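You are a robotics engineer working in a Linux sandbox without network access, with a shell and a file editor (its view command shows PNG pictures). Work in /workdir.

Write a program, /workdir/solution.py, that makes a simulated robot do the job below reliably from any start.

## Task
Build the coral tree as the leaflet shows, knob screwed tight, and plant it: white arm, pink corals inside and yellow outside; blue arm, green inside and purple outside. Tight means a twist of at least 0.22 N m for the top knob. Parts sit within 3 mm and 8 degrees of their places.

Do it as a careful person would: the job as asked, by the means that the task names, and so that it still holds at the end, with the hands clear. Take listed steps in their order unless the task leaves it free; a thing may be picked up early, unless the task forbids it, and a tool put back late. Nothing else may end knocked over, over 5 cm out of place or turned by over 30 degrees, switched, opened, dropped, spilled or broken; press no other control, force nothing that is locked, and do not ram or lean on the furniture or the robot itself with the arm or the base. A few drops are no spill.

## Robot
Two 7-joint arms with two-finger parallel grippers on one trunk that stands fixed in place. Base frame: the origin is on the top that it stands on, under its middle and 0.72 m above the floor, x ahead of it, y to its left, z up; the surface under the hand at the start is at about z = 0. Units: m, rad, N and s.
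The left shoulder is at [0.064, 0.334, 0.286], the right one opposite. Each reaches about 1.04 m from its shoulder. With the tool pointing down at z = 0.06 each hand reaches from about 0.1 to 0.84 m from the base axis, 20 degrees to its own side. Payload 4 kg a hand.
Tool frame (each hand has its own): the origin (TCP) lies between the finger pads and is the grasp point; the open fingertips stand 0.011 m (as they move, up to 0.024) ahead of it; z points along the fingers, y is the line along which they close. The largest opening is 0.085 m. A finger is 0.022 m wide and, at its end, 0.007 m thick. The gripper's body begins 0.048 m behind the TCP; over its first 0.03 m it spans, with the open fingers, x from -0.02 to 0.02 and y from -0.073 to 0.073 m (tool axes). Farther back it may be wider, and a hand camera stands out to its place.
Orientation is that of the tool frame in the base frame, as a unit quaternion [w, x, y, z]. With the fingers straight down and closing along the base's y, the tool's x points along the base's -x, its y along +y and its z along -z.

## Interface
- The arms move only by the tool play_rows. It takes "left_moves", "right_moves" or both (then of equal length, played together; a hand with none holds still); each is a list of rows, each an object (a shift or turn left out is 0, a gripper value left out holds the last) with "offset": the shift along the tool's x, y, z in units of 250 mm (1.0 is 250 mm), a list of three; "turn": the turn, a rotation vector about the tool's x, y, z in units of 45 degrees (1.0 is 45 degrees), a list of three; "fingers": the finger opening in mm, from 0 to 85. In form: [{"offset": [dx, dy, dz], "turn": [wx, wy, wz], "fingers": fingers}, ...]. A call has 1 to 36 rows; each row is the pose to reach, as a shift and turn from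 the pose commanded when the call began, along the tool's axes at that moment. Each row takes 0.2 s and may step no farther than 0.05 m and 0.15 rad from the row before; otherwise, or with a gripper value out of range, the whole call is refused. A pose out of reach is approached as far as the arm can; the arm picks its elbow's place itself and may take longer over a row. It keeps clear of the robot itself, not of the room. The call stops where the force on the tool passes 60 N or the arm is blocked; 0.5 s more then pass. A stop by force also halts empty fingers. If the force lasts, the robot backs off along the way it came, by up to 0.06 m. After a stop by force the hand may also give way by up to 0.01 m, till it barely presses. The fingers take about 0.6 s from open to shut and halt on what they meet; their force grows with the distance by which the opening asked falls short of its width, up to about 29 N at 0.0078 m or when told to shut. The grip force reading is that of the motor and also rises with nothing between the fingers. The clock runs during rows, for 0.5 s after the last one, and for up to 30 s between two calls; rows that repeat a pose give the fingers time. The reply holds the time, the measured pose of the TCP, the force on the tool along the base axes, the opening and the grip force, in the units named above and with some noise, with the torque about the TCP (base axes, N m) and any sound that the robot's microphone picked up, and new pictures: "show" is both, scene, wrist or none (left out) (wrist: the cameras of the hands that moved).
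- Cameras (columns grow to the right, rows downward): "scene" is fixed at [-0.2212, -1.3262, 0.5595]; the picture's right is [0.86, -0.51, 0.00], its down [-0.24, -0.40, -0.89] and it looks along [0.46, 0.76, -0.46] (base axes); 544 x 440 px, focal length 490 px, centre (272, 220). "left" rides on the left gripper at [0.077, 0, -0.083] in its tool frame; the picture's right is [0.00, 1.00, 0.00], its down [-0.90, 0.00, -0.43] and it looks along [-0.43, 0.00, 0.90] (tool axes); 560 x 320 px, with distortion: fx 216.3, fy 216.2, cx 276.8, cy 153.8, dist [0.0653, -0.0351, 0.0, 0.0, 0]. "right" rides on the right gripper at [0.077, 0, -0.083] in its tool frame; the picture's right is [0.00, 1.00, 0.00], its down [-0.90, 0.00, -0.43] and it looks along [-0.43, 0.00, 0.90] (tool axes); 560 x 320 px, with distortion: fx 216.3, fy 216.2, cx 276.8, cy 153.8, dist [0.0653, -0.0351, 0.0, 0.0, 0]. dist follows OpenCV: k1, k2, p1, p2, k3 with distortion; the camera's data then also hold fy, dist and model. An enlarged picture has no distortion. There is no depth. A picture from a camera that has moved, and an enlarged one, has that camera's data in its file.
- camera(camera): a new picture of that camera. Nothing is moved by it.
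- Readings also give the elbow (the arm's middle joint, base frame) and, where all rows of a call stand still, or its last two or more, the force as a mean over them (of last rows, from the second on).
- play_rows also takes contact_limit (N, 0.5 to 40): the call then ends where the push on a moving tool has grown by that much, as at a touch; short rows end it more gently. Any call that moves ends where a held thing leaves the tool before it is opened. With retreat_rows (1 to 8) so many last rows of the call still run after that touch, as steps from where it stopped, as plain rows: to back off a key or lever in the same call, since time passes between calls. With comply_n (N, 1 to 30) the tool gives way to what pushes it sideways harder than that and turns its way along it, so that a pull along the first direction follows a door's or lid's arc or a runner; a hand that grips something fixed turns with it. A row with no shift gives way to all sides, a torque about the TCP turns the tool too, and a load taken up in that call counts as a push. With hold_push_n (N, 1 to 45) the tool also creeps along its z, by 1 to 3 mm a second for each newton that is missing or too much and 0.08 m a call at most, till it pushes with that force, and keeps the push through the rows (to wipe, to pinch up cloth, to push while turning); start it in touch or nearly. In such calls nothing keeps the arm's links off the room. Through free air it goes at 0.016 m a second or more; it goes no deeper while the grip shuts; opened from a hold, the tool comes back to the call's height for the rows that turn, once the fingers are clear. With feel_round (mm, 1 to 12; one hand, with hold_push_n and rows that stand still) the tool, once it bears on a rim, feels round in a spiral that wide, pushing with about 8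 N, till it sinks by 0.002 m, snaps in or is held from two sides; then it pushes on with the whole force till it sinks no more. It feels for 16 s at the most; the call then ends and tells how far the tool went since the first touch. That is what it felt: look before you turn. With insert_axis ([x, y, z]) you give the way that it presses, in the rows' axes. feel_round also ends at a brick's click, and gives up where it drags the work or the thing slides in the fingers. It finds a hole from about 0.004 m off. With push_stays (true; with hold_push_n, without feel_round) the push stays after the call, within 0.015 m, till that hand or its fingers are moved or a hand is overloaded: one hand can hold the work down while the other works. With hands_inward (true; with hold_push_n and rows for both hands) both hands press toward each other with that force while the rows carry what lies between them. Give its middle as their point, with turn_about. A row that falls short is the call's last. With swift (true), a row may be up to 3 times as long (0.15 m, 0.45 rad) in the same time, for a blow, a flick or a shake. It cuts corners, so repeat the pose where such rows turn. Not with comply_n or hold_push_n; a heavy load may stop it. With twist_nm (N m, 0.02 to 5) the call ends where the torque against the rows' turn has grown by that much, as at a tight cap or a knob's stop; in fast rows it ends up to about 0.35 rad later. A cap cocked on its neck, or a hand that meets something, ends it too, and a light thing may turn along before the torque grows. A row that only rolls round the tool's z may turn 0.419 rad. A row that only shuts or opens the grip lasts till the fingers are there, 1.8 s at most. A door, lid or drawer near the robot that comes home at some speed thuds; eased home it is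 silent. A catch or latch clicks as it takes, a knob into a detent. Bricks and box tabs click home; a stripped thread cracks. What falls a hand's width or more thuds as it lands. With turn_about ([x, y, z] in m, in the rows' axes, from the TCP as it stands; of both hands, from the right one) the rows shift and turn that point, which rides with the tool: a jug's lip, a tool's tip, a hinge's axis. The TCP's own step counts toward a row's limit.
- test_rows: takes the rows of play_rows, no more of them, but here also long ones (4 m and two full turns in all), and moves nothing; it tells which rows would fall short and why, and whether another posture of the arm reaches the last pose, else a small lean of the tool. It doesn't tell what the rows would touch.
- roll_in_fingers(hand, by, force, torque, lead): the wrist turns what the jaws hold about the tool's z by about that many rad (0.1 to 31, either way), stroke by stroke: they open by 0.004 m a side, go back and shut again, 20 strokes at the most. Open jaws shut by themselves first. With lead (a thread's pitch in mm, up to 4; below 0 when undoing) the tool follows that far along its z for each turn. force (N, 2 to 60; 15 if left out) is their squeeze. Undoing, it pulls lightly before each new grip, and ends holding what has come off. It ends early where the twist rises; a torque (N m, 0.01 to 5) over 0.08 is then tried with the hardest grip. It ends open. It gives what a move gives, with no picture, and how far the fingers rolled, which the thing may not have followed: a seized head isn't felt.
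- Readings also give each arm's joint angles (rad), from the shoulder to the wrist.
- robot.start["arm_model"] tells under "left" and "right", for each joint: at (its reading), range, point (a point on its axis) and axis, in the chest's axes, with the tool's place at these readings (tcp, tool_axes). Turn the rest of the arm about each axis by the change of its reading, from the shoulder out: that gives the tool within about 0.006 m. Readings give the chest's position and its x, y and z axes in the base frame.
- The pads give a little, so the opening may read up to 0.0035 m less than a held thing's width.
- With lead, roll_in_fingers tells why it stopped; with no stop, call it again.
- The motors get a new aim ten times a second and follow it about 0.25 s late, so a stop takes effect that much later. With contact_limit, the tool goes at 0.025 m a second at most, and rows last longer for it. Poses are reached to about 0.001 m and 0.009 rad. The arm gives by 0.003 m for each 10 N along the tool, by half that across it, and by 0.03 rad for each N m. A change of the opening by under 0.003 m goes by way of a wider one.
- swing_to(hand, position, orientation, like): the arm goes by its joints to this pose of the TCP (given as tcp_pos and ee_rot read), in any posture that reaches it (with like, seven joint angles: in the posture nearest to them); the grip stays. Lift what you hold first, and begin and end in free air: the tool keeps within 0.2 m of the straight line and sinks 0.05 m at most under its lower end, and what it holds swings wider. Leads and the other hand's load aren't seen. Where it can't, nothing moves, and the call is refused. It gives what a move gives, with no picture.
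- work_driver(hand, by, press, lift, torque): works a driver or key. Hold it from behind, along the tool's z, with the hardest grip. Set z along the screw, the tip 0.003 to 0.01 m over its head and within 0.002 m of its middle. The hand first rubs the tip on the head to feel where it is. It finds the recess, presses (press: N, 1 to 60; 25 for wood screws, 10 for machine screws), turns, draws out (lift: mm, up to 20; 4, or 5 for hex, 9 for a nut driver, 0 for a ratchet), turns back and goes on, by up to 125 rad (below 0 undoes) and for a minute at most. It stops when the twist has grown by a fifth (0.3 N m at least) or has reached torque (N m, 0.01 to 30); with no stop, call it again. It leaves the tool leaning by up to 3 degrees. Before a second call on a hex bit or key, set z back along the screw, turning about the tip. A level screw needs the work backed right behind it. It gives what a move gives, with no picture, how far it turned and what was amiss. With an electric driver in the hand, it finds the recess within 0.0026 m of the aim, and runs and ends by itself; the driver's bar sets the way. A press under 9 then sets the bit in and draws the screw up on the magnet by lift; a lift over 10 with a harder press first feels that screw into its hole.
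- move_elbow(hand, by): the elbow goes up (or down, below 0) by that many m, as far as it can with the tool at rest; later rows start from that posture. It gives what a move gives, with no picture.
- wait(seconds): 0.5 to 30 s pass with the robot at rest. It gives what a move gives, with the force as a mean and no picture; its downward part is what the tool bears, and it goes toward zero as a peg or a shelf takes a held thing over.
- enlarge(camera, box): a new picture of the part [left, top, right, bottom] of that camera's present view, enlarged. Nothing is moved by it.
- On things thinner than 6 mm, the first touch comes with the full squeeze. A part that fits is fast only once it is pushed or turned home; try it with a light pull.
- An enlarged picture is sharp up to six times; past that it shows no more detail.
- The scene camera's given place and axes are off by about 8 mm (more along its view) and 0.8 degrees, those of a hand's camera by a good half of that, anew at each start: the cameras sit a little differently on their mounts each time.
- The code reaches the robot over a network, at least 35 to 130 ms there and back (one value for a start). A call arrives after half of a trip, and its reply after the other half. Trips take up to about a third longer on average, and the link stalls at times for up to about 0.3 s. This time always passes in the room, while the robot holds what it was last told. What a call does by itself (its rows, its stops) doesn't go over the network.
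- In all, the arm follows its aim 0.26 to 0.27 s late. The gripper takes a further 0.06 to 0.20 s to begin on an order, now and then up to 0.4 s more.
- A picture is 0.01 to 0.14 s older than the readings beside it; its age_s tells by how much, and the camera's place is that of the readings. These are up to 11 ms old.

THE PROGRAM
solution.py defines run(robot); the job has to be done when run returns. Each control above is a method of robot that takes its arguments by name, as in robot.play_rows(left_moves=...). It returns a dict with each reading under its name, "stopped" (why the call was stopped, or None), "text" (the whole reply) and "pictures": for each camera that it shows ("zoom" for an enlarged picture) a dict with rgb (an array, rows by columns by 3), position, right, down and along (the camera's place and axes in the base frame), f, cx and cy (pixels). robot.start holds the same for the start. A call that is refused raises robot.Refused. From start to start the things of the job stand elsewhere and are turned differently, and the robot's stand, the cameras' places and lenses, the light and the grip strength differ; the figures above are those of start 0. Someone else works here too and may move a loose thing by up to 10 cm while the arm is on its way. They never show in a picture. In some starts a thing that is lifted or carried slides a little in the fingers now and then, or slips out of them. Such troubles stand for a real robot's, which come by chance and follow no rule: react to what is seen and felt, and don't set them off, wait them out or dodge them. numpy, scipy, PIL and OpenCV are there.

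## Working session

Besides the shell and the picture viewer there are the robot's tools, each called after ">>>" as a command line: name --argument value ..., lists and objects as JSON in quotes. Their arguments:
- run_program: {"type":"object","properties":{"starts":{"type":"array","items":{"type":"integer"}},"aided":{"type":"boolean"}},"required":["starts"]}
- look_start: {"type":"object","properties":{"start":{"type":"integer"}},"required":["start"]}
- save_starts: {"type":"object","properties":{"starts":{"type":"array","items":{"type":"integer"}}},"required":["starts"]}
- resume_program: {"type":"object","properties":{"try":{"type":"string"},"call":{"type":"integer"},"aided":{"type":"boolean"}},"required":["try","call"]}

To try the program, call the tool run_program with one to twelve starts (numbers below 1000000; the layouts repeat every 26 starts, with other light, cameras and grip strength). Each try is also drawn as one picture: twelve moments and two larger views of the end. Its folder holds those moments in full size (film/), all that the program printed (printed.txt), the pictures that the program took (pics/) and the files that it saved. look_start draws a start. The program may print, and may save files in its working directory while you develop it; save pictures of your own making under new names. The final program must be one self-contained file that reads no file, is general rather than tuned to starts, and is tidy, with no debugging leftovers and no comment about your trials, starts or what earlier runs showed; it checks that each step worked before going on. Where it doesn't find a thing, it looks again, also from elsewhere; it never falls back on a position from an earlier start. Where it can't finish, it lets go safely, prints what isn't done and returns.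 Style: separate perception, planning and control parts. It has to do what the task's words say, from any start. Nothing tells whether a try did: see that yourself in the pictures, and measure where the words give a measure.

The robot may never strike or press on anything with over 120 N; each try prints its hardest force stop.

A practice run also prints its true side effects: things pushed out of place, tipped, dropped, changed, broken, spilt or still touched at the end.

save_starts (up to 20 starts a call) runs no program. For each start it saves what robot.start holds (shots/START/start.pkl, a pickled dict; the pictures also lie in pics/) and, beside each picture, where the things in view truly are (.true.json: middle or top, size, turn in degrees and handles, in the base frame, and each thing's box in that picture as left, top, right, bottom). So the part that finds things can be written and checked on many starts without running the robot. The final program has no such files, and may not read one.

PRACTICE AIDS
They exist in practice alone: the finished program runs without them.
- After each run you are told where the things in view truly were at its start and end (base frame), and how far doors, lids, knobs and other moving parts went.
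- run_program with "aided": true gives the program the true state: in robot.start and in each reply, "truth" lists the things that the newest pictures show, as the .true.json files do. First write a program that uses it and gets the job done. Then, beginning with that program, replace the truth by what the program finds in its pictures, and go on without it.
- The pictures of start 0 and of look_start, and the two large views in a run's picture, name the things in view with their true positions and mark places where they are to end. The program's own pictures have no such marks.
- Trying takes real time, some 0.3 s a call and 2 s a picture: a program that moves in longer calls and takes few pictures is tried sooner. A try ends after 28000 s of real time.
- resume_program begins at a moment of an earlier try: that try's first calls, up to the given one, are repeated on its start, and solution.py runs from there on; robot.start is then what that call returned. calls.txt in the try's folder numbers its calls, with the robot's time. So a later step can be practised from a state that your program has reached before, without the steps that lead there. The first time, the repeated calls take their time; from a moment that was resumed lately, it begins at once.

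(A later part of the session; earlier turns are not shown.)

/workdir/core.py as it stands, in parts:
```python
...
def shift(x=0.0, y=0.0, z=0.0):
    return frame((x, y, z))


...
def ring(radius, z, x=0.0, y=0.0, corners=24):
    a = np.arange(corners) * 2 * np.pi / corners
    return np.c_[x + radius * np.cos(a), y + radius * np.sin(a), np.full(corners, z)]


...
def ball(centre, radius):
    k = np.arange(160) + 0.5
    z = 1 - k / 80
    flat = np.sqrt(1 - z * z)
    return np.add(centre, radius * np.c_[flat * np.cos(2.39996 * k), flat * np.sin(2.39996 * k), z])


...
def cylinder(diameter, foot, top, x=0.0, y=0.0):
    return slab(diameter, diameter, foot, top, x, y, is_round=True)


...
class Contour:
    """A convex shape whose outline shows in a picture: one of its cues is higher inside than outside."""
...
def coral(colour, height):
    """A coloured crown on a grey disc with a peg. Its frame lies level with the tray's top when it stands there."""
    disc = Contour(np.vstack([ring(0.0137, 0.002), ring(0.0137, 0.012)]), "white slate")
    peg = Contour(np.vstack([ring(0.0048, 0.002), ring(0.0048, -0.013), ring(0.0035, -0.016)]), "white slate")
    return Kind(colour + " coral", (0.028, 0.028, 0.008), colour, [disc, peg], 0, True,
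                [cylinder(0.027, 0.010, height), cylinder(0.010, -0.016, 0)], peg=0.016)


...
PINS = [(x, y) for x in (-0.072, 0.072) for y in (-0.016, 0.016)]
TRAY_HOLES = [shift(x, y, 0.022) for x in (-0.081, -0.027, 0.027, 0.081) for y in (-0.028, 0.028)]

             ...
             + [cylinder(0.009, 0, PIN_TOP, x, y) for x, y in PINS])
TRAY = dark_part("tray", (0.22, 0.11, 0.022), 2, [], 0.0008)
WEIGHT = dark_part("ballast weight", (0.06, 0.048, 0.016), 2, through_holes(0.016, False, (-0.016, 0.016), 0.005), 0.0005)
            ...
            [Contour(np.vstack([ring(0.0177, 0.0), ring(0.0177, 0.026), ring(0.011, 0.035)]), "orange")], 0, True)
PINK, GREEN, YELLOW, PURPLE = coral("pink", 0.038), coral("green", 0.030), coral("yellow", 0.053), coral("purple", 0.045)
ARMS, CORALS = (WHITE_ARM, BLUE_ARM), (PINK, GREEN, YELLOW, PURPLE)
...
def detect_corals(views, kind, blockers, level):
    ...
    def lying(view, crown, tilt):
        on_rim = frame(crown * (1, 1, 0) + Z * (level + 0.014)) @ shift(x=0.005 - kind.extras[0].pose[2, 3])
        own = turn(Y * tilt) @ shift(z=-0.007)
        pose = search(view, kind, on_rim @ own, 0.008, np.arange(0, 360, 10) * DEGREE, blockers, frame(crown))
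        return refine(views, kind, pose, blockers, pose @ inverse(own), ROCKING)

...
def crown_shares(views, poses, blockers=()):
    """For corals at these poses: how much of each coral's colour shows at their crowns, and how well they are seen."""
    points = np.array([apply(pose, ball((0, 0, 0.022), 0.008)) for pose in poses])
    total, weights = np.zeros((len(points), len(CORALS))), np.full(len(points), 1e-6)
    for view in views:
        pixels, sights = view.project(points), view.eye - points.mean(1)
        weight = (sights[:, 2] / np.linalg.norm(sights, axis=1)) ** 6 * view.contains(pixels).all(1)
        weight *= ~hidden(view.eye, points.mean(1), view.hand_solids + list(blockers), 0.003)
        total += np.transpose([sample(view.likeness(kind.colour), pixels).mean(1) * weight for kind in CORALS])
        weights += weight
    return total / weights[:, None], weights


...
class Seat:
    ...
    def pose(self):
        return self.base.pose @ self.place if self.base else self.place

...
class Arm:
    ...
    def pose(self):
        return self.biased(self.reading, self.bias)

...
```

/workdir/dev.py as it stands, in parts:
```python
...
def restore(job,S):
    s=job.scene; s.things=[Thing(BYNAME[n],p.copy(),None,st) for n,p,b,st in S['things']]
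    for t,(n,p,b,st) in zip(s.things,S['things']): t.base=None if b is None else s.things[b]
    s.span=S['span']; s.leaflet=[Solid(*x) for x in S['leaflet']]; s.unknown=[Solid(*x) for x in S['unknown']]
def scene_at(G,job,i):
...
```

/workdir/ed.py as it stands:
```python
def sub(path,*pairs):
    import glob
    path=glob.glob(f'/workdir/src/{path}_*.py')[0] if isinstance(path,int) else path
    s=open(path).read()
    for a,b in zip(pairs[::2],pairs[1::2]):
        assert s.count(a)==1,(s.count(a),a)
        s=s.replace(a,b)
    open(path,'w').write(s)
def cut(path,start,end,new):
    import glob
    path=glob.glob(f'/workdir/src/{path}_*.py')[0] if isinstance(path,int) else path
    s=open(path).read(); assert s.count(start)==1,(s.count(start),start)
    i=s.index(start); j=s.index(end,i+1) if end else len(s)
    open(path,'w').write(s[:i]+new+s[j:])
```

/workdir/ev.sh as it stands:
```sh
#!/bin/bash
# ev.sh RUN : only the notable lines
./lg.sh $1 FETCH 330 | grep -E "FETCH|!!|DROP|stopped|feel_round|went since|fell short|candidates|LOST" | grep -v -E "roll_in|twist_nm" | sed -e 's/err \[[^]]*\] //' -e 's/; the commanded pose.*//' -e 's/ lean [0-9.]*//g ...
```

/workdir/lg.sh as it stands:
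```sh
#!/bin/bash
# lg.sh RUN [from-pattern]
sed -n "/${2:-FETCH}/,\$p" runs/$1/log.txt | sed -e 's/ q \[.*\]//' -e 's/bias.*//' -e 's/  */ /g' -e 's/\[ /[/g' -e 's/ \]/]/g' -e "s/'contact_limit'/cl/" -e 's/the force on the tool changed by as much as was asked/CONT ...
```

```bash
cd /workdir && cp -r src tmp/src_030 && grep -n "0\.022\|0\.016\|0\.007)" src/* | cut -c1-170; cat > e1.py <<'EOF'
from ed import *
sub(2,'''    """A coloured crown on a grey disc with a peg. Its frame lies level with the tray's top when it stands there."""
    disc = Contour(np.vstack([ring(0.0137, 0.002), ring(0.0137, 0.012)]), "white slate")
    peg = Contour(np.vstack([ring(0.0048, 0.002), ring(0.0048, -0.013), ring(0.0035, -0.016)]), "white slate")
''','''    """A coloured crown on a grey disc, which is its body, with a peg."""
    disc = Contour(np.vstack([ring(0.0137, 0.0), ring(0.0137, 0.010)]), "white slate")
    peg = Contour(np.vstack([ring(0.0048, 0.0), ring(0.0048, -0.015), ring(0.0035, -0.018)]), "white slate")
''','[cylinder(0.027, 0.010, height), cylinder(0.010, -0.016, 0)], peg=0.016)','[cylinder(0.027, 0.008, height), cylinder(0.010, -0.018, 0)], peg=0.018)',
'shift(x, y, 0.022)','shift(x, y, 0.024)','(0.22, 0.11, 0.022), 2, [], 0.0008)','(0.22, 0.11, 0.024), 2, [])',
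'coral("pink", 0.038), coral("green", 0.030), coral("yellow", 0.053), coral("purple", 0.045)','coral("pink", 0.036), coral("green", 0.028), coral("yellow", 0.051), coral("purple", 0.043)')
sub(3,'shift(x=0.005 - kind.extras','shift(x=0.003 - kind.extras','shift(z=-0.007)','shift(z=-0.005)')
sub(4,'ball((0, 0, 0.022), 0.008)','ball((0, 0, 0.02), 0.008)')
EOF
python e1.py && python build.py logx.py && cat mock.py | head -60; cat mkscenes.py | head -30; ls scenes
```

```text
src/2_kit.py:87:    peg = Contour(np.vstack([ring(0.0048, 0.002), ring(0.0048, -0.013), ring(0.0035, -0.016)]), "white slate")
src/2_kit.py:89:                [cylinder(0.027, 0.010, height), cylinder(0.010, -0.016, 0)], peg=0.016)
src/2_kit.py:99:PINS = [(x, y) for x in (-0.072, 0.072) for y in (-0.016, 0.016)]
src/2_kit.py:100:TRAY_HOLES = [shift(x, y, 0.022) for x in (-0.081, -0.027, 0.027, 0.081) for y in (-0.028, 0.028)]
src/2_kit.py:107:TRAY = dark_part("tray", (0.22, 0.11, 0.022), 2, [], 0.0008)
src/2_kit.py:108:WEIGHT = dark_part("ballast weight", (0.06, 0.048, 0.016), 2, through_holes(0.016, False, (-0.016, 0.016), 0.005), 0.0005)
src/2_kit.py:164:        fingers += [block((-0.011, 0.011), side * np.add(half, (0, 0.007)), (tip - 0.038, tip)),
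src/3_perception.py:425:        own = turn(Y * tilt) @ shift(z=-0.007)
src/4_scene.py:310:    points = np.array([apply(pose, ball((0, 0, 0.022), 0.008)) for pose in poses])
src/5_planning.py:117:            for solids, margin in zip(hand_shape(millimetres / 1000), (0.0005, 0.003, 0.007))]
from dev import *
import core
CLOCK=[0]
def _set(a,pose):
    q=a.kinematics.solve(pose,a.joints)
    assert q is not None and a.kinematics.strain(q)<math.inf,('unreachable',P(pose),q)
    a.reading=a.aim=pose; a.joints=q
def move(a,goal,speed=.2,**k):
    CLOCK[0]+=distance(a.aim,goal)/speed+.7
    for p in straight(a.aim,goal): _set(a,p)
def swing(a,q):
    goal=a.kinematics.forward(q)[2]; CLOCK[0]+=abs(q-a.joints).max()/.32+1; a.joints=q; _set(a,goal); return True
def fingers(a,o): a.opening=o or W[0]
W=[0]
_rise=Arm.rise
def rise(a,by):
    try: _rise(a,by)
    except AssertionError: pass
Arm.rise=rise
Arm.move=move; Arm.swing=swing; Arm.set_fingers=fingers; Arm.photograph=lambda *a:None
Scene.follow=Scene.update=lambda *a,**k:True
Scene.lacks=lambda *a:False
Scene.is_at_hand=lambda *a:True
Job.check_aim=lambda *a:True
Lookout.review=lambda *a:[]
def _trace(s,t):
    if t.is_toppled and t.kind.peg and abs(t.pose[2,2])>.3 and s.scene.level_at(t.middle)==0 and all(x.gap(t.middle)>.03 for o in s.scene.standing() for x in o.solids):
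        return on_table(*t.pose[:2,3],math.atan2(t.pose[1,2],t.pose[0,2]),.014)@turn(Y*np.pi/2)
    return t.pose
Lookout.trace=_trace
core.locate_held=lambda *a:Sighting(None,0,[])
Arm.screw_tight=lambda *a:True
Lookout.calibrate=lambda j,a:setattr(a.camera,'is_calibrated',True)
f=Job.fetch; OUT=[]
def fetch(j,p):
    W[0]=p.grip.width
    OUT.append("%s%s:%s t%.0f o%.0f g%.0f c%.1f"%(p.thing.kind.name[:3],'' if p.seat.base and p.seat.base.kind is not TRAY else '*RELAY',p.arm.side[0],math.degrees(math.asin(p.grip.tool[2,0])),p.grip.tool[0,3]*1e3,(p.pick.opening-p.grip.width)*500,p.cost))
    return f(j,p)
Job.fetch=fetch
def mock(n):
    r=FakeRobot(); r.start=pickle.load(open(f'shots/{n}/start.pkl','rb')); job=Job(r); restore(job,pickle.load(open(f'scenes/{n}.pkl','rb')))
    for a in job.arms: swing(a,a.kinematics.solve(job.planner.parking_pose(a))); a.is_parked=a.side=='left'
    job.arms[0].camera.is_calibrated=True; sc=job.scene; sc.span=(); sc.fence()
    if len(sc.leaflet)==2: sc.leaflet.append(block(((sc.leaflet[1].pose@shift(-(1+.1595)/2))[0,3]+.18,2),(-2,2),(0,.33)))
    for a in job.arms: a.camera.gains=1
    return job
if __name__=='__main__':
  for n in sys.argv[1:]:
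    job=mock(n); OUT.clear(); CLOCK[0]=0; t=time.time()
    try:
        job.lookout.survey=lambda:None; job.build(); [job.pilot.park(a) for a in job.arms]; assert not job.planner.open_steps()
    except Exception as e:
        import traceback; OUT.append('FAIL %r %s'%(e,[f.name for f in traceback.extract_tb(e.__traceback__)]))
    print(n,'cpu %.0f sim %.0f'%(time.time()-t,CLOCK[0]),' | '.join(OUT))
from dev import *
import os
os.makedirs('scenes',exist_ok=True)
for d in (7,8,13,22,41,30,45,27,0,3):
    G,job=load('01[12]_start%d'%d); sc=job.scene; T=truths(G)
    V=[view_of(G,job,i,False) for i in range(1,7)]
    sc.discover(V[:1],[STAND],.5); sc.calibrate(V)
    sc.leaflet=leaning_wall(find_leaflet(V[:4],sc.things[0].pose),LEAFLET_WIDTH+.04)
    sc.discover(V[:4],LANDMARKS); sc.calibrate(V); sc.fence(); sc.discover(V,OTHERS,.5)
    for k in sc.missing():
        for t in T:
            if t['name']==k.name and k not in CORALS and all(np.linalg.norm(x.middle[:2]-t['centre'][:2])>.01 for x in sc.things): sc.things.append(Thing(k,on_table(*t['centre'][:2],(t['yaw']+90)*DEGREE)))
    sc.read_tray(V); sc.fence(); print(d,sc.missing())
    pickle.dump(snap(job),open('scenes/%d.pkl'%(d%26),'wb'))
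0.pkl
1.pkl
10.pkl
11.pkl
12.pkl
13.pkl
14.pkl
15.pkl
16.pkl
17.pkl
18.pkl
19.pkl
2.pkl
20.pkl
21.pkl
22.pkl
23.pkl
24.pkl
25.pkl
3.pkl
4.pkl
5.pkl
6.pkl
7.pkl
8.pkl
9.pkl
```

```bash
cd /workdir && cat > e1.py <<'EOF'
from ed import *
sub(2,'(0.028, 0.028, 0.008)','(0.028, 0.028, 0.010)','cylinder(0.027, 0.008, height)','cylinder(0.027, 0.010, height)')
sub(3,'shift(x=0.003 - kind.extras','shift(x=0.004 - kind.extras')
sub('dev.py','''    s.span=S['span'];''','''    for t in s.things:
        if t.kind.peg and abs(t.pose[2,3]-.022)<1e-4: t.pose[2,3]=.024
    s.span=S['span'];''')
EOF
python e1.py && python build.py logx.py && export OMP_NUM_THREADS=1 OPENBLAS_NUM_THREADS=1 && (python mock.py $(seq 0 12) > tmp/o1.txt & python mock.py $(seq 13 25) > tmp/o2.txt; wait); cat tmp/o1.txt tmp/o2.txt | awk '{n=gsub(/RELAY/,"RELAY"); f=gsub(/FAIL/,"FAIL"); print $1,$3,$5,"relays",n,"fail",f}' | paste - - - -
```

```text
0 31 580 relays 2 fail 0	1 13 512 relays 1 fail 0	2 24 507 relays 2 fail 0	3 9 522 relays 0 fail 0
4 20 528 relays 2 fail 0	5 39 520 relays 1 fail 0	6 12 530 relays 1 fail 0	7 20 543 relays 2 fail 0
8 45 671 relays 5 fail 0	9 28 571 relays 2 fail 0	10 8 506 relays 0 fail 0	11 23 591 relays 3 fail 0
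12 20 569 relays 2 fail 0	13 33 603 relays 2 fail 0	14 12 496 relays 0 fail 0	15 17 506 relays 1 fail 0
16 94 566 relays 3 fail 0	17 11 480 relays 0 fail 0	18 23 552 relays 1 fail 0	19 38 514 relays 2 fail 0
20 10 486 relays 1 fail 0	21 26 567 relays 2 fail 0	22 29 570 relays 2 fail 0	23 31 607 relays 3 fail 0
24 30 516 relays 2 fail 0	25 27 539 relays 2 fail 0		
```

>>> run_program --starts '[232,233,234,236,238,241]'

```text
start 232: the program ran to its end; ended at 1185 s after 530 calls; force stops 0; side effects: none; picture: runs/031_start232/film.png
truly, at the start (base frame, m): ballast weight middle [0.165, -0.335, 0.008], turned -81.0 degrees; ballast weight middle [0.417, -0.357, 0.008], turned -117.0 degrees; long collar middle [0.111, -0.737, 0.025], turned -70.0 degrees; white arm middle [0.316, -0.912, 0.006], turned -9.0 degrees; long collar middle [0.179, -0.707, 0.025], turned -104.0 degrees; blue arm middle [0.208, -0.816, 0.006], turned -5.0 degrees; short collar middle [0.235, -0.733, 0.013], turned -54.0 degrees; number tag middle [0.407, -0.64, 0.004], turned -64.0 degrees; pink coral middle [0.293, -0.211, 0.033], turned -94.0 degrees; pink coral middle [0.405, -0.163, 0.033], turned -44.0 degrees; yellow coral middle [0.459, -0.167, 0.041], turned -94.0 degrees; yellow coral middle [0.347, -0.215, 0.041], turned -44.0 degrees; green coral middle [0.298, -0.155, 0.029], turned -94.0 degrees; green coral middle [0.401, -0.219, 0.029], turned -44.0 degrees; purple coral middle [0.351, -0.159, 0.037], turned -94.0 degrees; purple coral middle [0.455, -0.223, 0.037], turned -44.0 degrees
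truly, at the end (base frame, m): ballast weight middle [0.29, -0.447, 0.02], turned -90.0 degrees; ballast weight middle [0.29, -0.592, 0.02], turned -90.0 degrees; long collar middle [0.29, -0.52, 0.037], turned 0.0 degrees; white arm middle [0.29, -0.52, 0.068], turned 90.0 degrees; long collar middle [0.29, -0.52, 0.099], turned 0.0 degrees; blue arm middle [0.291, -0.52, 0.13], turned 0.0 degrees; short collar middle [0.29, -0.52, 0.148], turned 0.0 degrees; number tag middle [0.291, -0.52, 0.165], turned -90.0 degrees; pink coral middle [0.291, -0.44, 0.083], turned -30.0 degrees; pink coral middle [0.29, -0.599, 0.083], turned -116.0 degrees; yellow coral middle [0.291, -0.389, 0.09], turned -90.0 degrees; yellow coral middle [0.29, -0.649, 0.091], turned 170.0 degrees; green coral middle [0.23, -0.52, 0.141], turned 105.0 degrees; green coral middle [0.351, -0.52, 0.141], turned -41.0 degrees; purple coral middle [0.18, -0.519, 0.148], turned -180.0 degrees; purple coral middle [0.4, -0.52, 0.148], turned -85.0 degrees
Trying again, as the ballast weight is not between the fingers.
The coral tree is built, tight and planted.
sim 1185 s, real 1240 s, 530 calls, 79 pictures

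start 233: the program ran to its end; ended at 1249 s after 557 calls; force stops 0; side effects: none; picture: runs/031_start233/film.png
truly, at the start (base frame, m): ballast weight middle [0.17, -0.358, 0.008], turned -122.0 degrees; ballast weight middle [0.379, -0.331, 0.008], turned -94.0 degrees; long collar middle [0.061, -0.634, 0.025], turned -117.0 degrees; white arm middle [0.205, -0.915, 0.006], turned -18.0 degrees; long collar middle [0.155, -0.606, 0.025], turned -67.0 degrees; blue arm middle [0.228, -0.801, 0.006], turned 3.0 degrees; short collar middle [0.315, -0.683, 0.013], turned -119.0 degrees; number tag middle [0.4, -0.683, 0.004], turned -88.0 degrees; pink coral middle [0.275, -0.181, 0.033], turned -107.0 degrees; pink coral middle [0.395, -0.16, 0.033], turned -57.0 degrees; yellow coral middle [0.447, -0.176, 0.041], turned -107.0 degrees; yellow coral middle [0.327, -0.197, 0.041], turned -57.0 degrees; green coral middle [0.292, -0.128, 0.029], turned -107.0 degrees; green coral middle [0.379, -0.213, 0.029], turned -57.0 degrees; purple coral middle [0.343, -0.144, 0.037], turned -107.0 degrees; purple coral middle [0.43, -0.229, 0.037], turned -57.0 degrees
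truly, at the end (base frame, m): ballast weight middle [0.29, -0.45, 0.02], turned 87.0 degrees; ballast weight middle [0.284, -0.594, 0.02], turned -92.0 degrees; long collar middle [0.286, -0.522, 0.099], turned 178.0 degrees; white arm middle [0.287, -0.521, 0.068], turned 88.0 degrees; long collar middle [0.287, -0.522, 0.037], turned -2.0 degrees; blue arm middle [0.287, -0.522, 0.13], turned -4.0 degrees; short collar middle [0.287, -0.522, 0.148], turned -92.0 degrees; number tag middle [0.287, -0.521, 0.165], turned -93.0 degrees; pink coral middle [0.29, -0.441, 0.083], turned -33.0 degrees; pink coral middle [0.283, -0.602, 0.083], turned -133.0 degrees; yellow coral middle [0.292, -0.391, 0.091], turned -122.0 degrees; yellow coral middle [0.281, -0.651, 0.091], turned 134.0 degrees; green coral middle [0.347, -0.526, 0.141], turned 101.0 degrees; green coral middle [0.227, -0.517, 0.141], turned -45.0 degrees; purple coral middle [0.397, -0.529, 0.148], turned 177.0 degrees; purple coral middle [0.176, -0.515, 0.148], turned -111.0 degrees
The coral tree is built, tight and planted.
sim 1249 s, real 1360 s, 557 calls, 79 pictures

start 234: the program ran to its end; ended at 1107 s after 495 calls; force stops 0; side effects: none; picture: runs/031_start234/film.png
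truly, at the start (base frame, m): ballast weight middle [0.162, -0.366, 0.008], turned -104.0 degrees; ballast weight middle [0.395, -0.311, 0.008], turned -84.0 degrees; long collar middle [0.105, -0.747, 0.025], turned -65.0 degrees; white arm middle [0.247, -0.917, 0.006], turned -6.0 degrees; long collar middle [0.16, -0.674, 0.025], turned -97.0 degrees; blue arm middle [0.272, -0.825, 0.006], turned 1.0 degrees; short collar middle [0.298, -0.75, 0.013], turned -85.0 degrees; number tag middle [0.337, -0.678, 0.004], turned -88.0 degrees; pink coral middle [0.186, -0.188, 0.033], turned -103.0 degrees; pink coral middle [0.304, -0.158, 0.033], turned -53.0 degrees; yellow coral middle [0.356, -0.171, 0.041], turned -103.0 degrees; yellow coral middle [0.238, -0.2, 0.041], turned -53.0 degrees; green coral middle [0.199, -0.133, 0.029], turned -103.0 degrees; green coral middle [0.291, -0.213, 0.029], turned -53.0 degrees; purple coral middle [0.251, -0.146, 0.037], turned -103.0 degrees; purple coral middle [0.343, -0.226, 0.037], turned -53.0 degrees
truly, at the end (base frame, m): ballast weight middle [0.291, -0.449, 0.02], turned -90.0 degrees; ballast weight middle [0.29, -0.591, 0.02], turned 90.0 degrees; long collar middle [0.291, -0.52, 0.037], turned 0.0 degrees; white arm middle [0.291, -0.52, 0.068], turned 90.0 degrees; long collar middle [0.29, -0.52, 0.099], turned 0.0 degrees; blue arm middle [0.291, -0.52, 0.13], turned 180.0 degrees; short collar middle [0.29, -0.52, 0.148], turned -91.0 degrees; number tag middle [0.29, -0.52, 0.165], turned -90.0 degrees; pink coral middle [0.29, -0.601, 0.083], turned 150.0 degrees; pink coral middle [0.291, -0.44, 0.083], turned 19.0 degrees; yellow coral middle [0.29, -0.391, 0.091], turned -90.0 degrees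; yellow coral middle [0.29, -0.65, 0.091], turned 152.0 degrees; green coral middle [0.23, -0.52, 0.141], turned -30.0 degrees; green coral middle [0.351, -0.521, 0.141], turned -44.0 degrees; purple coral middle [0.18, -0.519, 0.148], turned 135.0 degrees; purple coral middle [0.4, -0.521, 0.148], turned -116.0 degrees
The coral tree is built, tight and planted.
sim 1107 s, real 1170 s, 495 calls, 70 pictures

start 236: the program ran to its end; ended at 1116 s after 499 calls; force stops 0; side effects: none; picture: runs/031_start236/film.png
truly, at the start (base frame, m): ballast weight middle [0.181, -0.317, 0.008], turned -104.0 degrees; ballast weight middle [0.386, -0.352, 0.008], turned -96.0 degrees; long collar middle [0.098, -0.664, 0.025], turned -80.0 degrees; white arm middle [0.278, -0.884, 0.006], turned -2.0 degrees; long collar middle [0.199, -0.687, 0.025], turned -88.0 degrees; blue arm middle [0.338, -0.795, 0.006], turned 2.0 degrees; short collar middle [0.309, -0.731, 0.013], turned -124.0 degrees; number tag middle [0.391, -0.729, 0.004], turned -86.0 degrees; pink coral middle [0.21, -0.2, 0.033], turned -99.0 degrees; pink coral middle [0.326, -0.162, 0.033], turned -49.0 degrees; yellow coral middle [0.379, -0.171, 0.041], turned -99.0 degrees; yellow coral middle [0.263, -0.209, 0.041], turned -49.0 degrees; green coral middle [0.219, -0.144, 0.029], turned -99.0 degrees; green coral middle [0.316, -0.217, 0.029], turned -49.0 degrees; purple coral middle [0.272, -0.154, 0.037], turned -99.0 degrees; purple coral middle [0.37, -0.226, 0.037], turned -49.0 degrees
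truly, at the end (base frame, m): ballast weight middle [0.291, -0.448, 0.02], turned 90.0 degrees; ballast weight middle [0.291, -0.592, 0.02], turned -90.0 degrees; long collar middle [0.291, -0.521, 0.099], turned -90.0 degrees; white arm middle [0.291, -0.52, 0.068], turned 90.0 degrees; long collar middle [0.29, -0.52, 0.037], turned 180.0 degrees; blue arm middle [0.291, -0.52, 0.13], turned 0.0 degrees; short collar middle [0.291, -0.52, 0.148], turned -91.0 degrees; number tag middle [0.29, -0.52, 0.165], turned -90.0 degrees; pink coral middle [0.291, -0.44, 0.083], turned -30.0 degrees; pink coral middle [0.29, -0.6, 0.083], turned -131.0 degrees; yellow coral middle [0.291, -0.649, 0.091], turned 90.0 degrees; yellow coral middle [0.29, -0.39, 0.091], turned -71.0 degrees; green coral middle [0.351, -0.52, 0.141], turned -105.0 degrees; green coral middle [0.231, -0.521, 0.141], turned -42.0 degrees; purple coral middle [0.4, -0.521, 0.148], turned -165.0 degrees; purple coral middle [0.181, -0.52, 0.148], turned -115.0 degrees
The coral tree is built, tight and planted.
sim 1116 s, real 1145 s, 498 calls, 70 pictures

start 238: the program ran to its end; ended at 1095 s after 495 calls; force stops 0; side effects: none; picture: runs/031_start238/film.png
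truly, at the start (base frame, m): ballast weight middle [0.104, -0.035, 0.008], turned -111.0 degrees; ballast weight middle [0.417, 0.076, 0.008], turned -125.0 degrees; long collar middle [0.175, -0.34, 0.025], turned -116.0 degrees; white arm middle [0.235, -0.52, 0.006], turned 9.0 degrees; long collar middle [0.142, -0.24, 0.025], turned -113.0 degrees; blue arm middle [0.335, -0.403, 0.006], turned 1.0 degrees; short collar middle [0.297, -0.29, 0.013], turned -103.0 degrees; number tag middle [0.406, -0.301, 0.004], turned -84.0 degrees; pink coral middle [0.209, 0.196, 0.033], turned -103.0 degrees; pink coral middle [0.326, 0.227, 0.033], turned -53.0 degrees; yellow coral middle [0.379, 0.215, 0.041], turned -103.0 degrees; yellow coral middle [0.261, 0.184, 0.041], turned -53.0 degrees; green coral middle [0.221, 0.251, 0.029], turned -103.0 degrees; green coral middle [0.314, 0.173, 0.029], turned -53.0 degrees; purple coral middle [0.274, 0.239, 0.037], turned -103.0 degrees; purple coral middle [0.367, 0.16, 0.037], turned -53.0 degrees
truly, at the end (base frame, m): ballast weight middle [0.29, -0.049, 0.02], turned 90.0 degrees; ballast weight middle [0.291, -0.192, 0.02], turned -90.0 degrees; long collar middle [0.29, -0.12, 0.099], turned -90.0 degrees; white arm middle [0.29, -0.12, 0.068], turned 90.0 degrees; long collar middle [0.291, -0.12, 0.037], turned 0.0 degrees; blue arm middle [0.29, -0.12, 0.13], turned 0.0 degrees; short collar middle [0.29, -0.12, 0.148], turned 180.0 degrees; number tag middle [0.291, -0.12, 0.165], turned -90.0 degrees; pink coral middle [0.29, -0.2, 0.083], turned 0.0 degrees; pink coral middle [0.29, -0.039, 0.083], turned 33.0 degrees; yellow coral middle [0.289, -0.249, 0.091], turned 105.0 degrees; yellow coral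 middle [0.291, 0.011, 0.091], turned -41.0 degrees; green coral middle [0.35, -0.119, 0.141], turned -105.0 degrees; green coral middle [0.23, -0.119, 0.141], turned -42.0 degrees; purple coral middle [0.399, -0.12, 0.148], turned -120.0 degrees; purple coral middle [0.18, -0.12, 0.148], turned -55.0 degrees
The coral tree is built, tight and planted.
sim 1095 s, real 1156 s, 495 calls, 70 pictures

start 241: the program ran to its end; ended at 1217 s after 520 calls; force stops 0; side effects: none; picture: runs/031_start241/film.png
truly, at the start (base frame, m): ballast weight middle [0.17, -0.36, 0.008], turned -118.0 degrees; ballast weight middle [0.415, -0.424, 0.008], turned -83.0 degrees; long collar middle [0.178, -0.612, 0.025], turned -116.0 degrees; white arm middle [0.246, -0.893, 0.006], turned 7.0 degrees; long collar middle [0.29, -0.663, 0.025], turned -102.0 degrees; blue arm middle [0.369, -0.807, 0.006], turned 1.0 degrees; short collar middle [0.231, -0.696, 0.013], turned -105.0 degrees; number tag middle [0.398, -0.68, 0.004], turned -81.0 degrees; pink coral middle [0.208, -0.203, 0.033], turned -88.0 degrees; pink coral middle [0.313, -0.142, 0.033], turned -38.0 degrees; yellow coral middle [0.367, -0.14, 0.041], turned -88.0 degrees; yellow coral middle [0.262, -0.2, 0.041], turned -38.0 degrees; green coral middle [0.205, -0.147, 0.029], turned -88.0 degrees; green coral middle [0.316, -0.198, 0.029], turned -38.0 degrees; purple coral middle [0.259, -0.145, 0.037], turned -88.0 degrees; purple coral middle [0.37, -0.196, 0.037], turned -38.0 degrees
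truly, at the end (base frame, m): ballast weight middle [0.29, -0.447, 0.02], turned -90.0 degrees; ballast weight middle [0.29, -0.592, 0.02], turned 90.0 degrees; long collar middle [0.289, -0.519, 0.037], turned 0.0 degrees; white arm middle [0.29, -0.519, 0.068], turned 90.0 degrees; long collar middle [0.29, -0.519, 0.099], turned -90.0 degrees; blue arm middle [0.29, -0.519, 0.13], turned 180.0 degrees; short collar middle [0.29, -0.519, 0.148], turned -90.0 degrees; number tag middle [0.29, -0.519, 0.165], turned -90.0 degrees; pink coral middle [0.29, -0.439, 0.083], turned -31.0 degrees; pink coral middle [0.29, -0.6, 0.083], turned -116.0 degrees; yellow coral middle [0.289, -0.65, 0.09], turned 90.0 degrees; yellow coral middle [0.29, -0.39, 0.091], turned -71.0 degrees; green coral middle [0.23, -0.519, 0.141], turned 120.0 degrees; green coral middle [0.35, -0.519, 0.141], turned -41.0 degrees; purple coral middle [0.18, -0.519, 0.148], turned 152.0 degrees; purple coral middle [0.399, -0.52, 0.148], turned -162.0 degrees
The coral tree is built, tight and planted.
sim 1217 s, real 1247 s, 520 calls, 75 pictures
```

```bash
cd /workdir; for r in 232 233 234 236 238 241; do echo == $r; ./ev.sh 031_start$r 170 | grep -B1 -v FETCH | grep -v '^--' | cut -c1-170; done
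```

```text
== 232
 193.1 FETCH ballast weight right tilt -30 off -6 gap 11 from [165. -334.6 0.] yaw -171.1 to [100. -613.9 0.] yaw 165.0
 215.8 !! fetch Mishap('the ballast weight is not between the fingers')
 243.9 LOST ballast weight
 243.9 candidates ballast weight 0.0s []
 248.3 candidates ballast weight 1.6s [(0.95, '[225.2 -264.5 0.] yaw 13.7'), (0.45, '[208.8 -269. 0.] yaw -164.3'), (0.38, '[255.6 -254.5 0.] yaw 19.7'), (0.22, '[272.7 -
 274.1 candidates ballast weight 4.7s [(0.65, '[224.6 -265.1 0.] yaw 13.6')]
 634.2 FETCH top knob right tilt -0 off -0 gap 11 from [380. -333.9 0.] yaw -75.0 to [290.7 -519. 174.] yaw -119.8
 847.6 text: ['fingers rolled: 10.088', 'strokes: 6', 'stopped: the twist at the wrist rose to the torque asked for']
1011.5 FETCH green coral right tilt -0 off -0 gap 11 from [401.4 -218.5 24.] yaw 175.7 to [350.2 -520.1 136.] yaw 179.8
1038.0 play 4 {cl: 8} #452 r [352.4 -520.2 178.4] yaw 0.1 F [0.1 0.2 0.5] M [0.04 -0.01 -0.01] op 27.5 stopped in row 4 (right hand): CONTACT
1044.0 text: ['the right tool went since the first touch: [-0.0017, -0.0001, -0.0179]']
1044.0 play 2 {'feel_round': 4} #453 r [350.8 -520.2 160.2] yaw -0.2 F [-1.1 0.7 0.5] M [0.01 0.01 -0.02] op 27.5 stopped in row 2 (right hand): it sank and bears again, 
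== 233
 271.1 FETCH ballast weight left tilt -22 off 0 gap 11 from [140. -200.7 0.] yaw -135.0 to [289.9 -448.4 12.] yaw 0.0
 311.8 play 3 #143 l [290. -442.7 166.4] yaw 90.2 F [0.1 -0.3 -6.5] M [-0.01 -0.04 0.01] op 59.9 the arm fell short
 372.2 play 6 {cl: 8} #166 l [289.7 -445.5 42.6] yaw 89.8 F [-0.6 3.3 1.] M [0.17 -0.08 0.01] op 59.9 the arm fell short
 375.6 play 3 #168 l [289.5 -444.1 56.2] yaw 89.9 F [-0.1 0.6 0.1] M [-0.01 -0.01 0.] op 71.3 the arm fell short
 680.6 FETCH top knob right tilt -0 off -0 gap 11 from [380. -320.7 0.] yaw 0.0 to [287. -522.5 174.] yaw -46.9
 885.9 text: ['fingers rolled: 8.744', 'strokes: 5', 'stopped: the twist at the wrist rose to the torque asked for']
 918.1 text: ['fingers rolled: 0.105', 'strokes: 2', 'stopped: the twist at the wrist rose to the torque asked for']
== 234
 558.6 FETCH top knob right tilt -0 off -0 gap 11 from [460. -230.2 0.] yaw 45.0 to [291. -519.9 174.] yaw -15.0
 584.7 play 6 {cl: 8} #307 r [290.8 -519.5 206.6] yaw 15.0 F [-0.9 -1. 1.1] M [0.02 0.04 -0.02] op 35.5 stopped in row 6 (right hand): CONTACT
 765.7 text: ['fingers rolled: 8.744', 'strokes: 5', 'stopped: the twist at the wrist rose to the torque asked for']
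== 236
 194.5 FETCH ballast weight left tilt -12 off -2 gap 11 from [181.5 -314.8 0.] yaw 165.3 to [380. -345. 0.] yaw -30.0
 223.5 !! refused: it found no way there; nothing moved
 560.1 FETCH top knob right tilt -0 off -0 gap 11 from [140. -625. 0.] yaw -60.0 to [291.3 -519.1 174.] yaw -30.0
 774.4 text: ['fingers rolled: 9.634', 'strokes: 6', 'stopped: the twist at the wrist rose to the torque asked for']
== 238
 555.1 FETCH top knob right tilt -0 off -0 gap 11 from [402.1 -28.3 0.] yaw -3.3 to [291.2 -120.4 174.] yaw 0.0
 584.1 play 6 {cl: 8} #308 r [290.9 -120.5 206.] yaw 60.2 F [1.3 0. -0.1] M [0. 0.01 0.03] op 35.6 stopped in row 6 (right hand): CONTACT
 772.4 text: ['fingers rolled: 9.634', 'strokes: 6', 'stopped: the twist at the wrist rose to the torque asked for']
== 241
 239.0 FETCH ballast weight left tilt -22 off 0 gap 11 from [220. -310.4 0.] yaw -45.0 to [289.4 -448.8 12.] yaw -0.1
 333.0 play 5 {cl: 8} #141 l [288. -446.2 55.9] yaw 89.9 F [0.7 -0.3 -3.] M [-0.02 0.03 0.01] op 59.8 stopped in row 5 (left hand): CONTACT
 341.1 text: ['the left tool went since the first touch: [0.0029, 0.0041, -0.0209]']
 341.1 play 2 {'feel_round': 4} #142 l [290.6 -442.3 34.9] yaw 89.9 F [0.5 0.3 -2.4] M [-0.05 0.02 0.] op 59.8 stopped in row 2 (left hand): it sank and bears again, or i
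 648.8 FETCH top knob right tilt -0 off 0 gap 11 from [330.5 -324.1 0.] yaw 25.9 to [289.6 -518.7 174.] yaw -15.2
 676.4 play 6 {cl: 8} #332 r [289.3 -518.5 205.4] yaw -135.3 F [-0.2 -0.9 0.] M [0.04 0.02 -0.01] op 35.6 stopped in row 6 (right hand): CONTACT
 866.7 text: ['fingers rolled: 11.606', 'strokes: 6', 'stopped: the twist at the wrist rose to the torque asked for']
```

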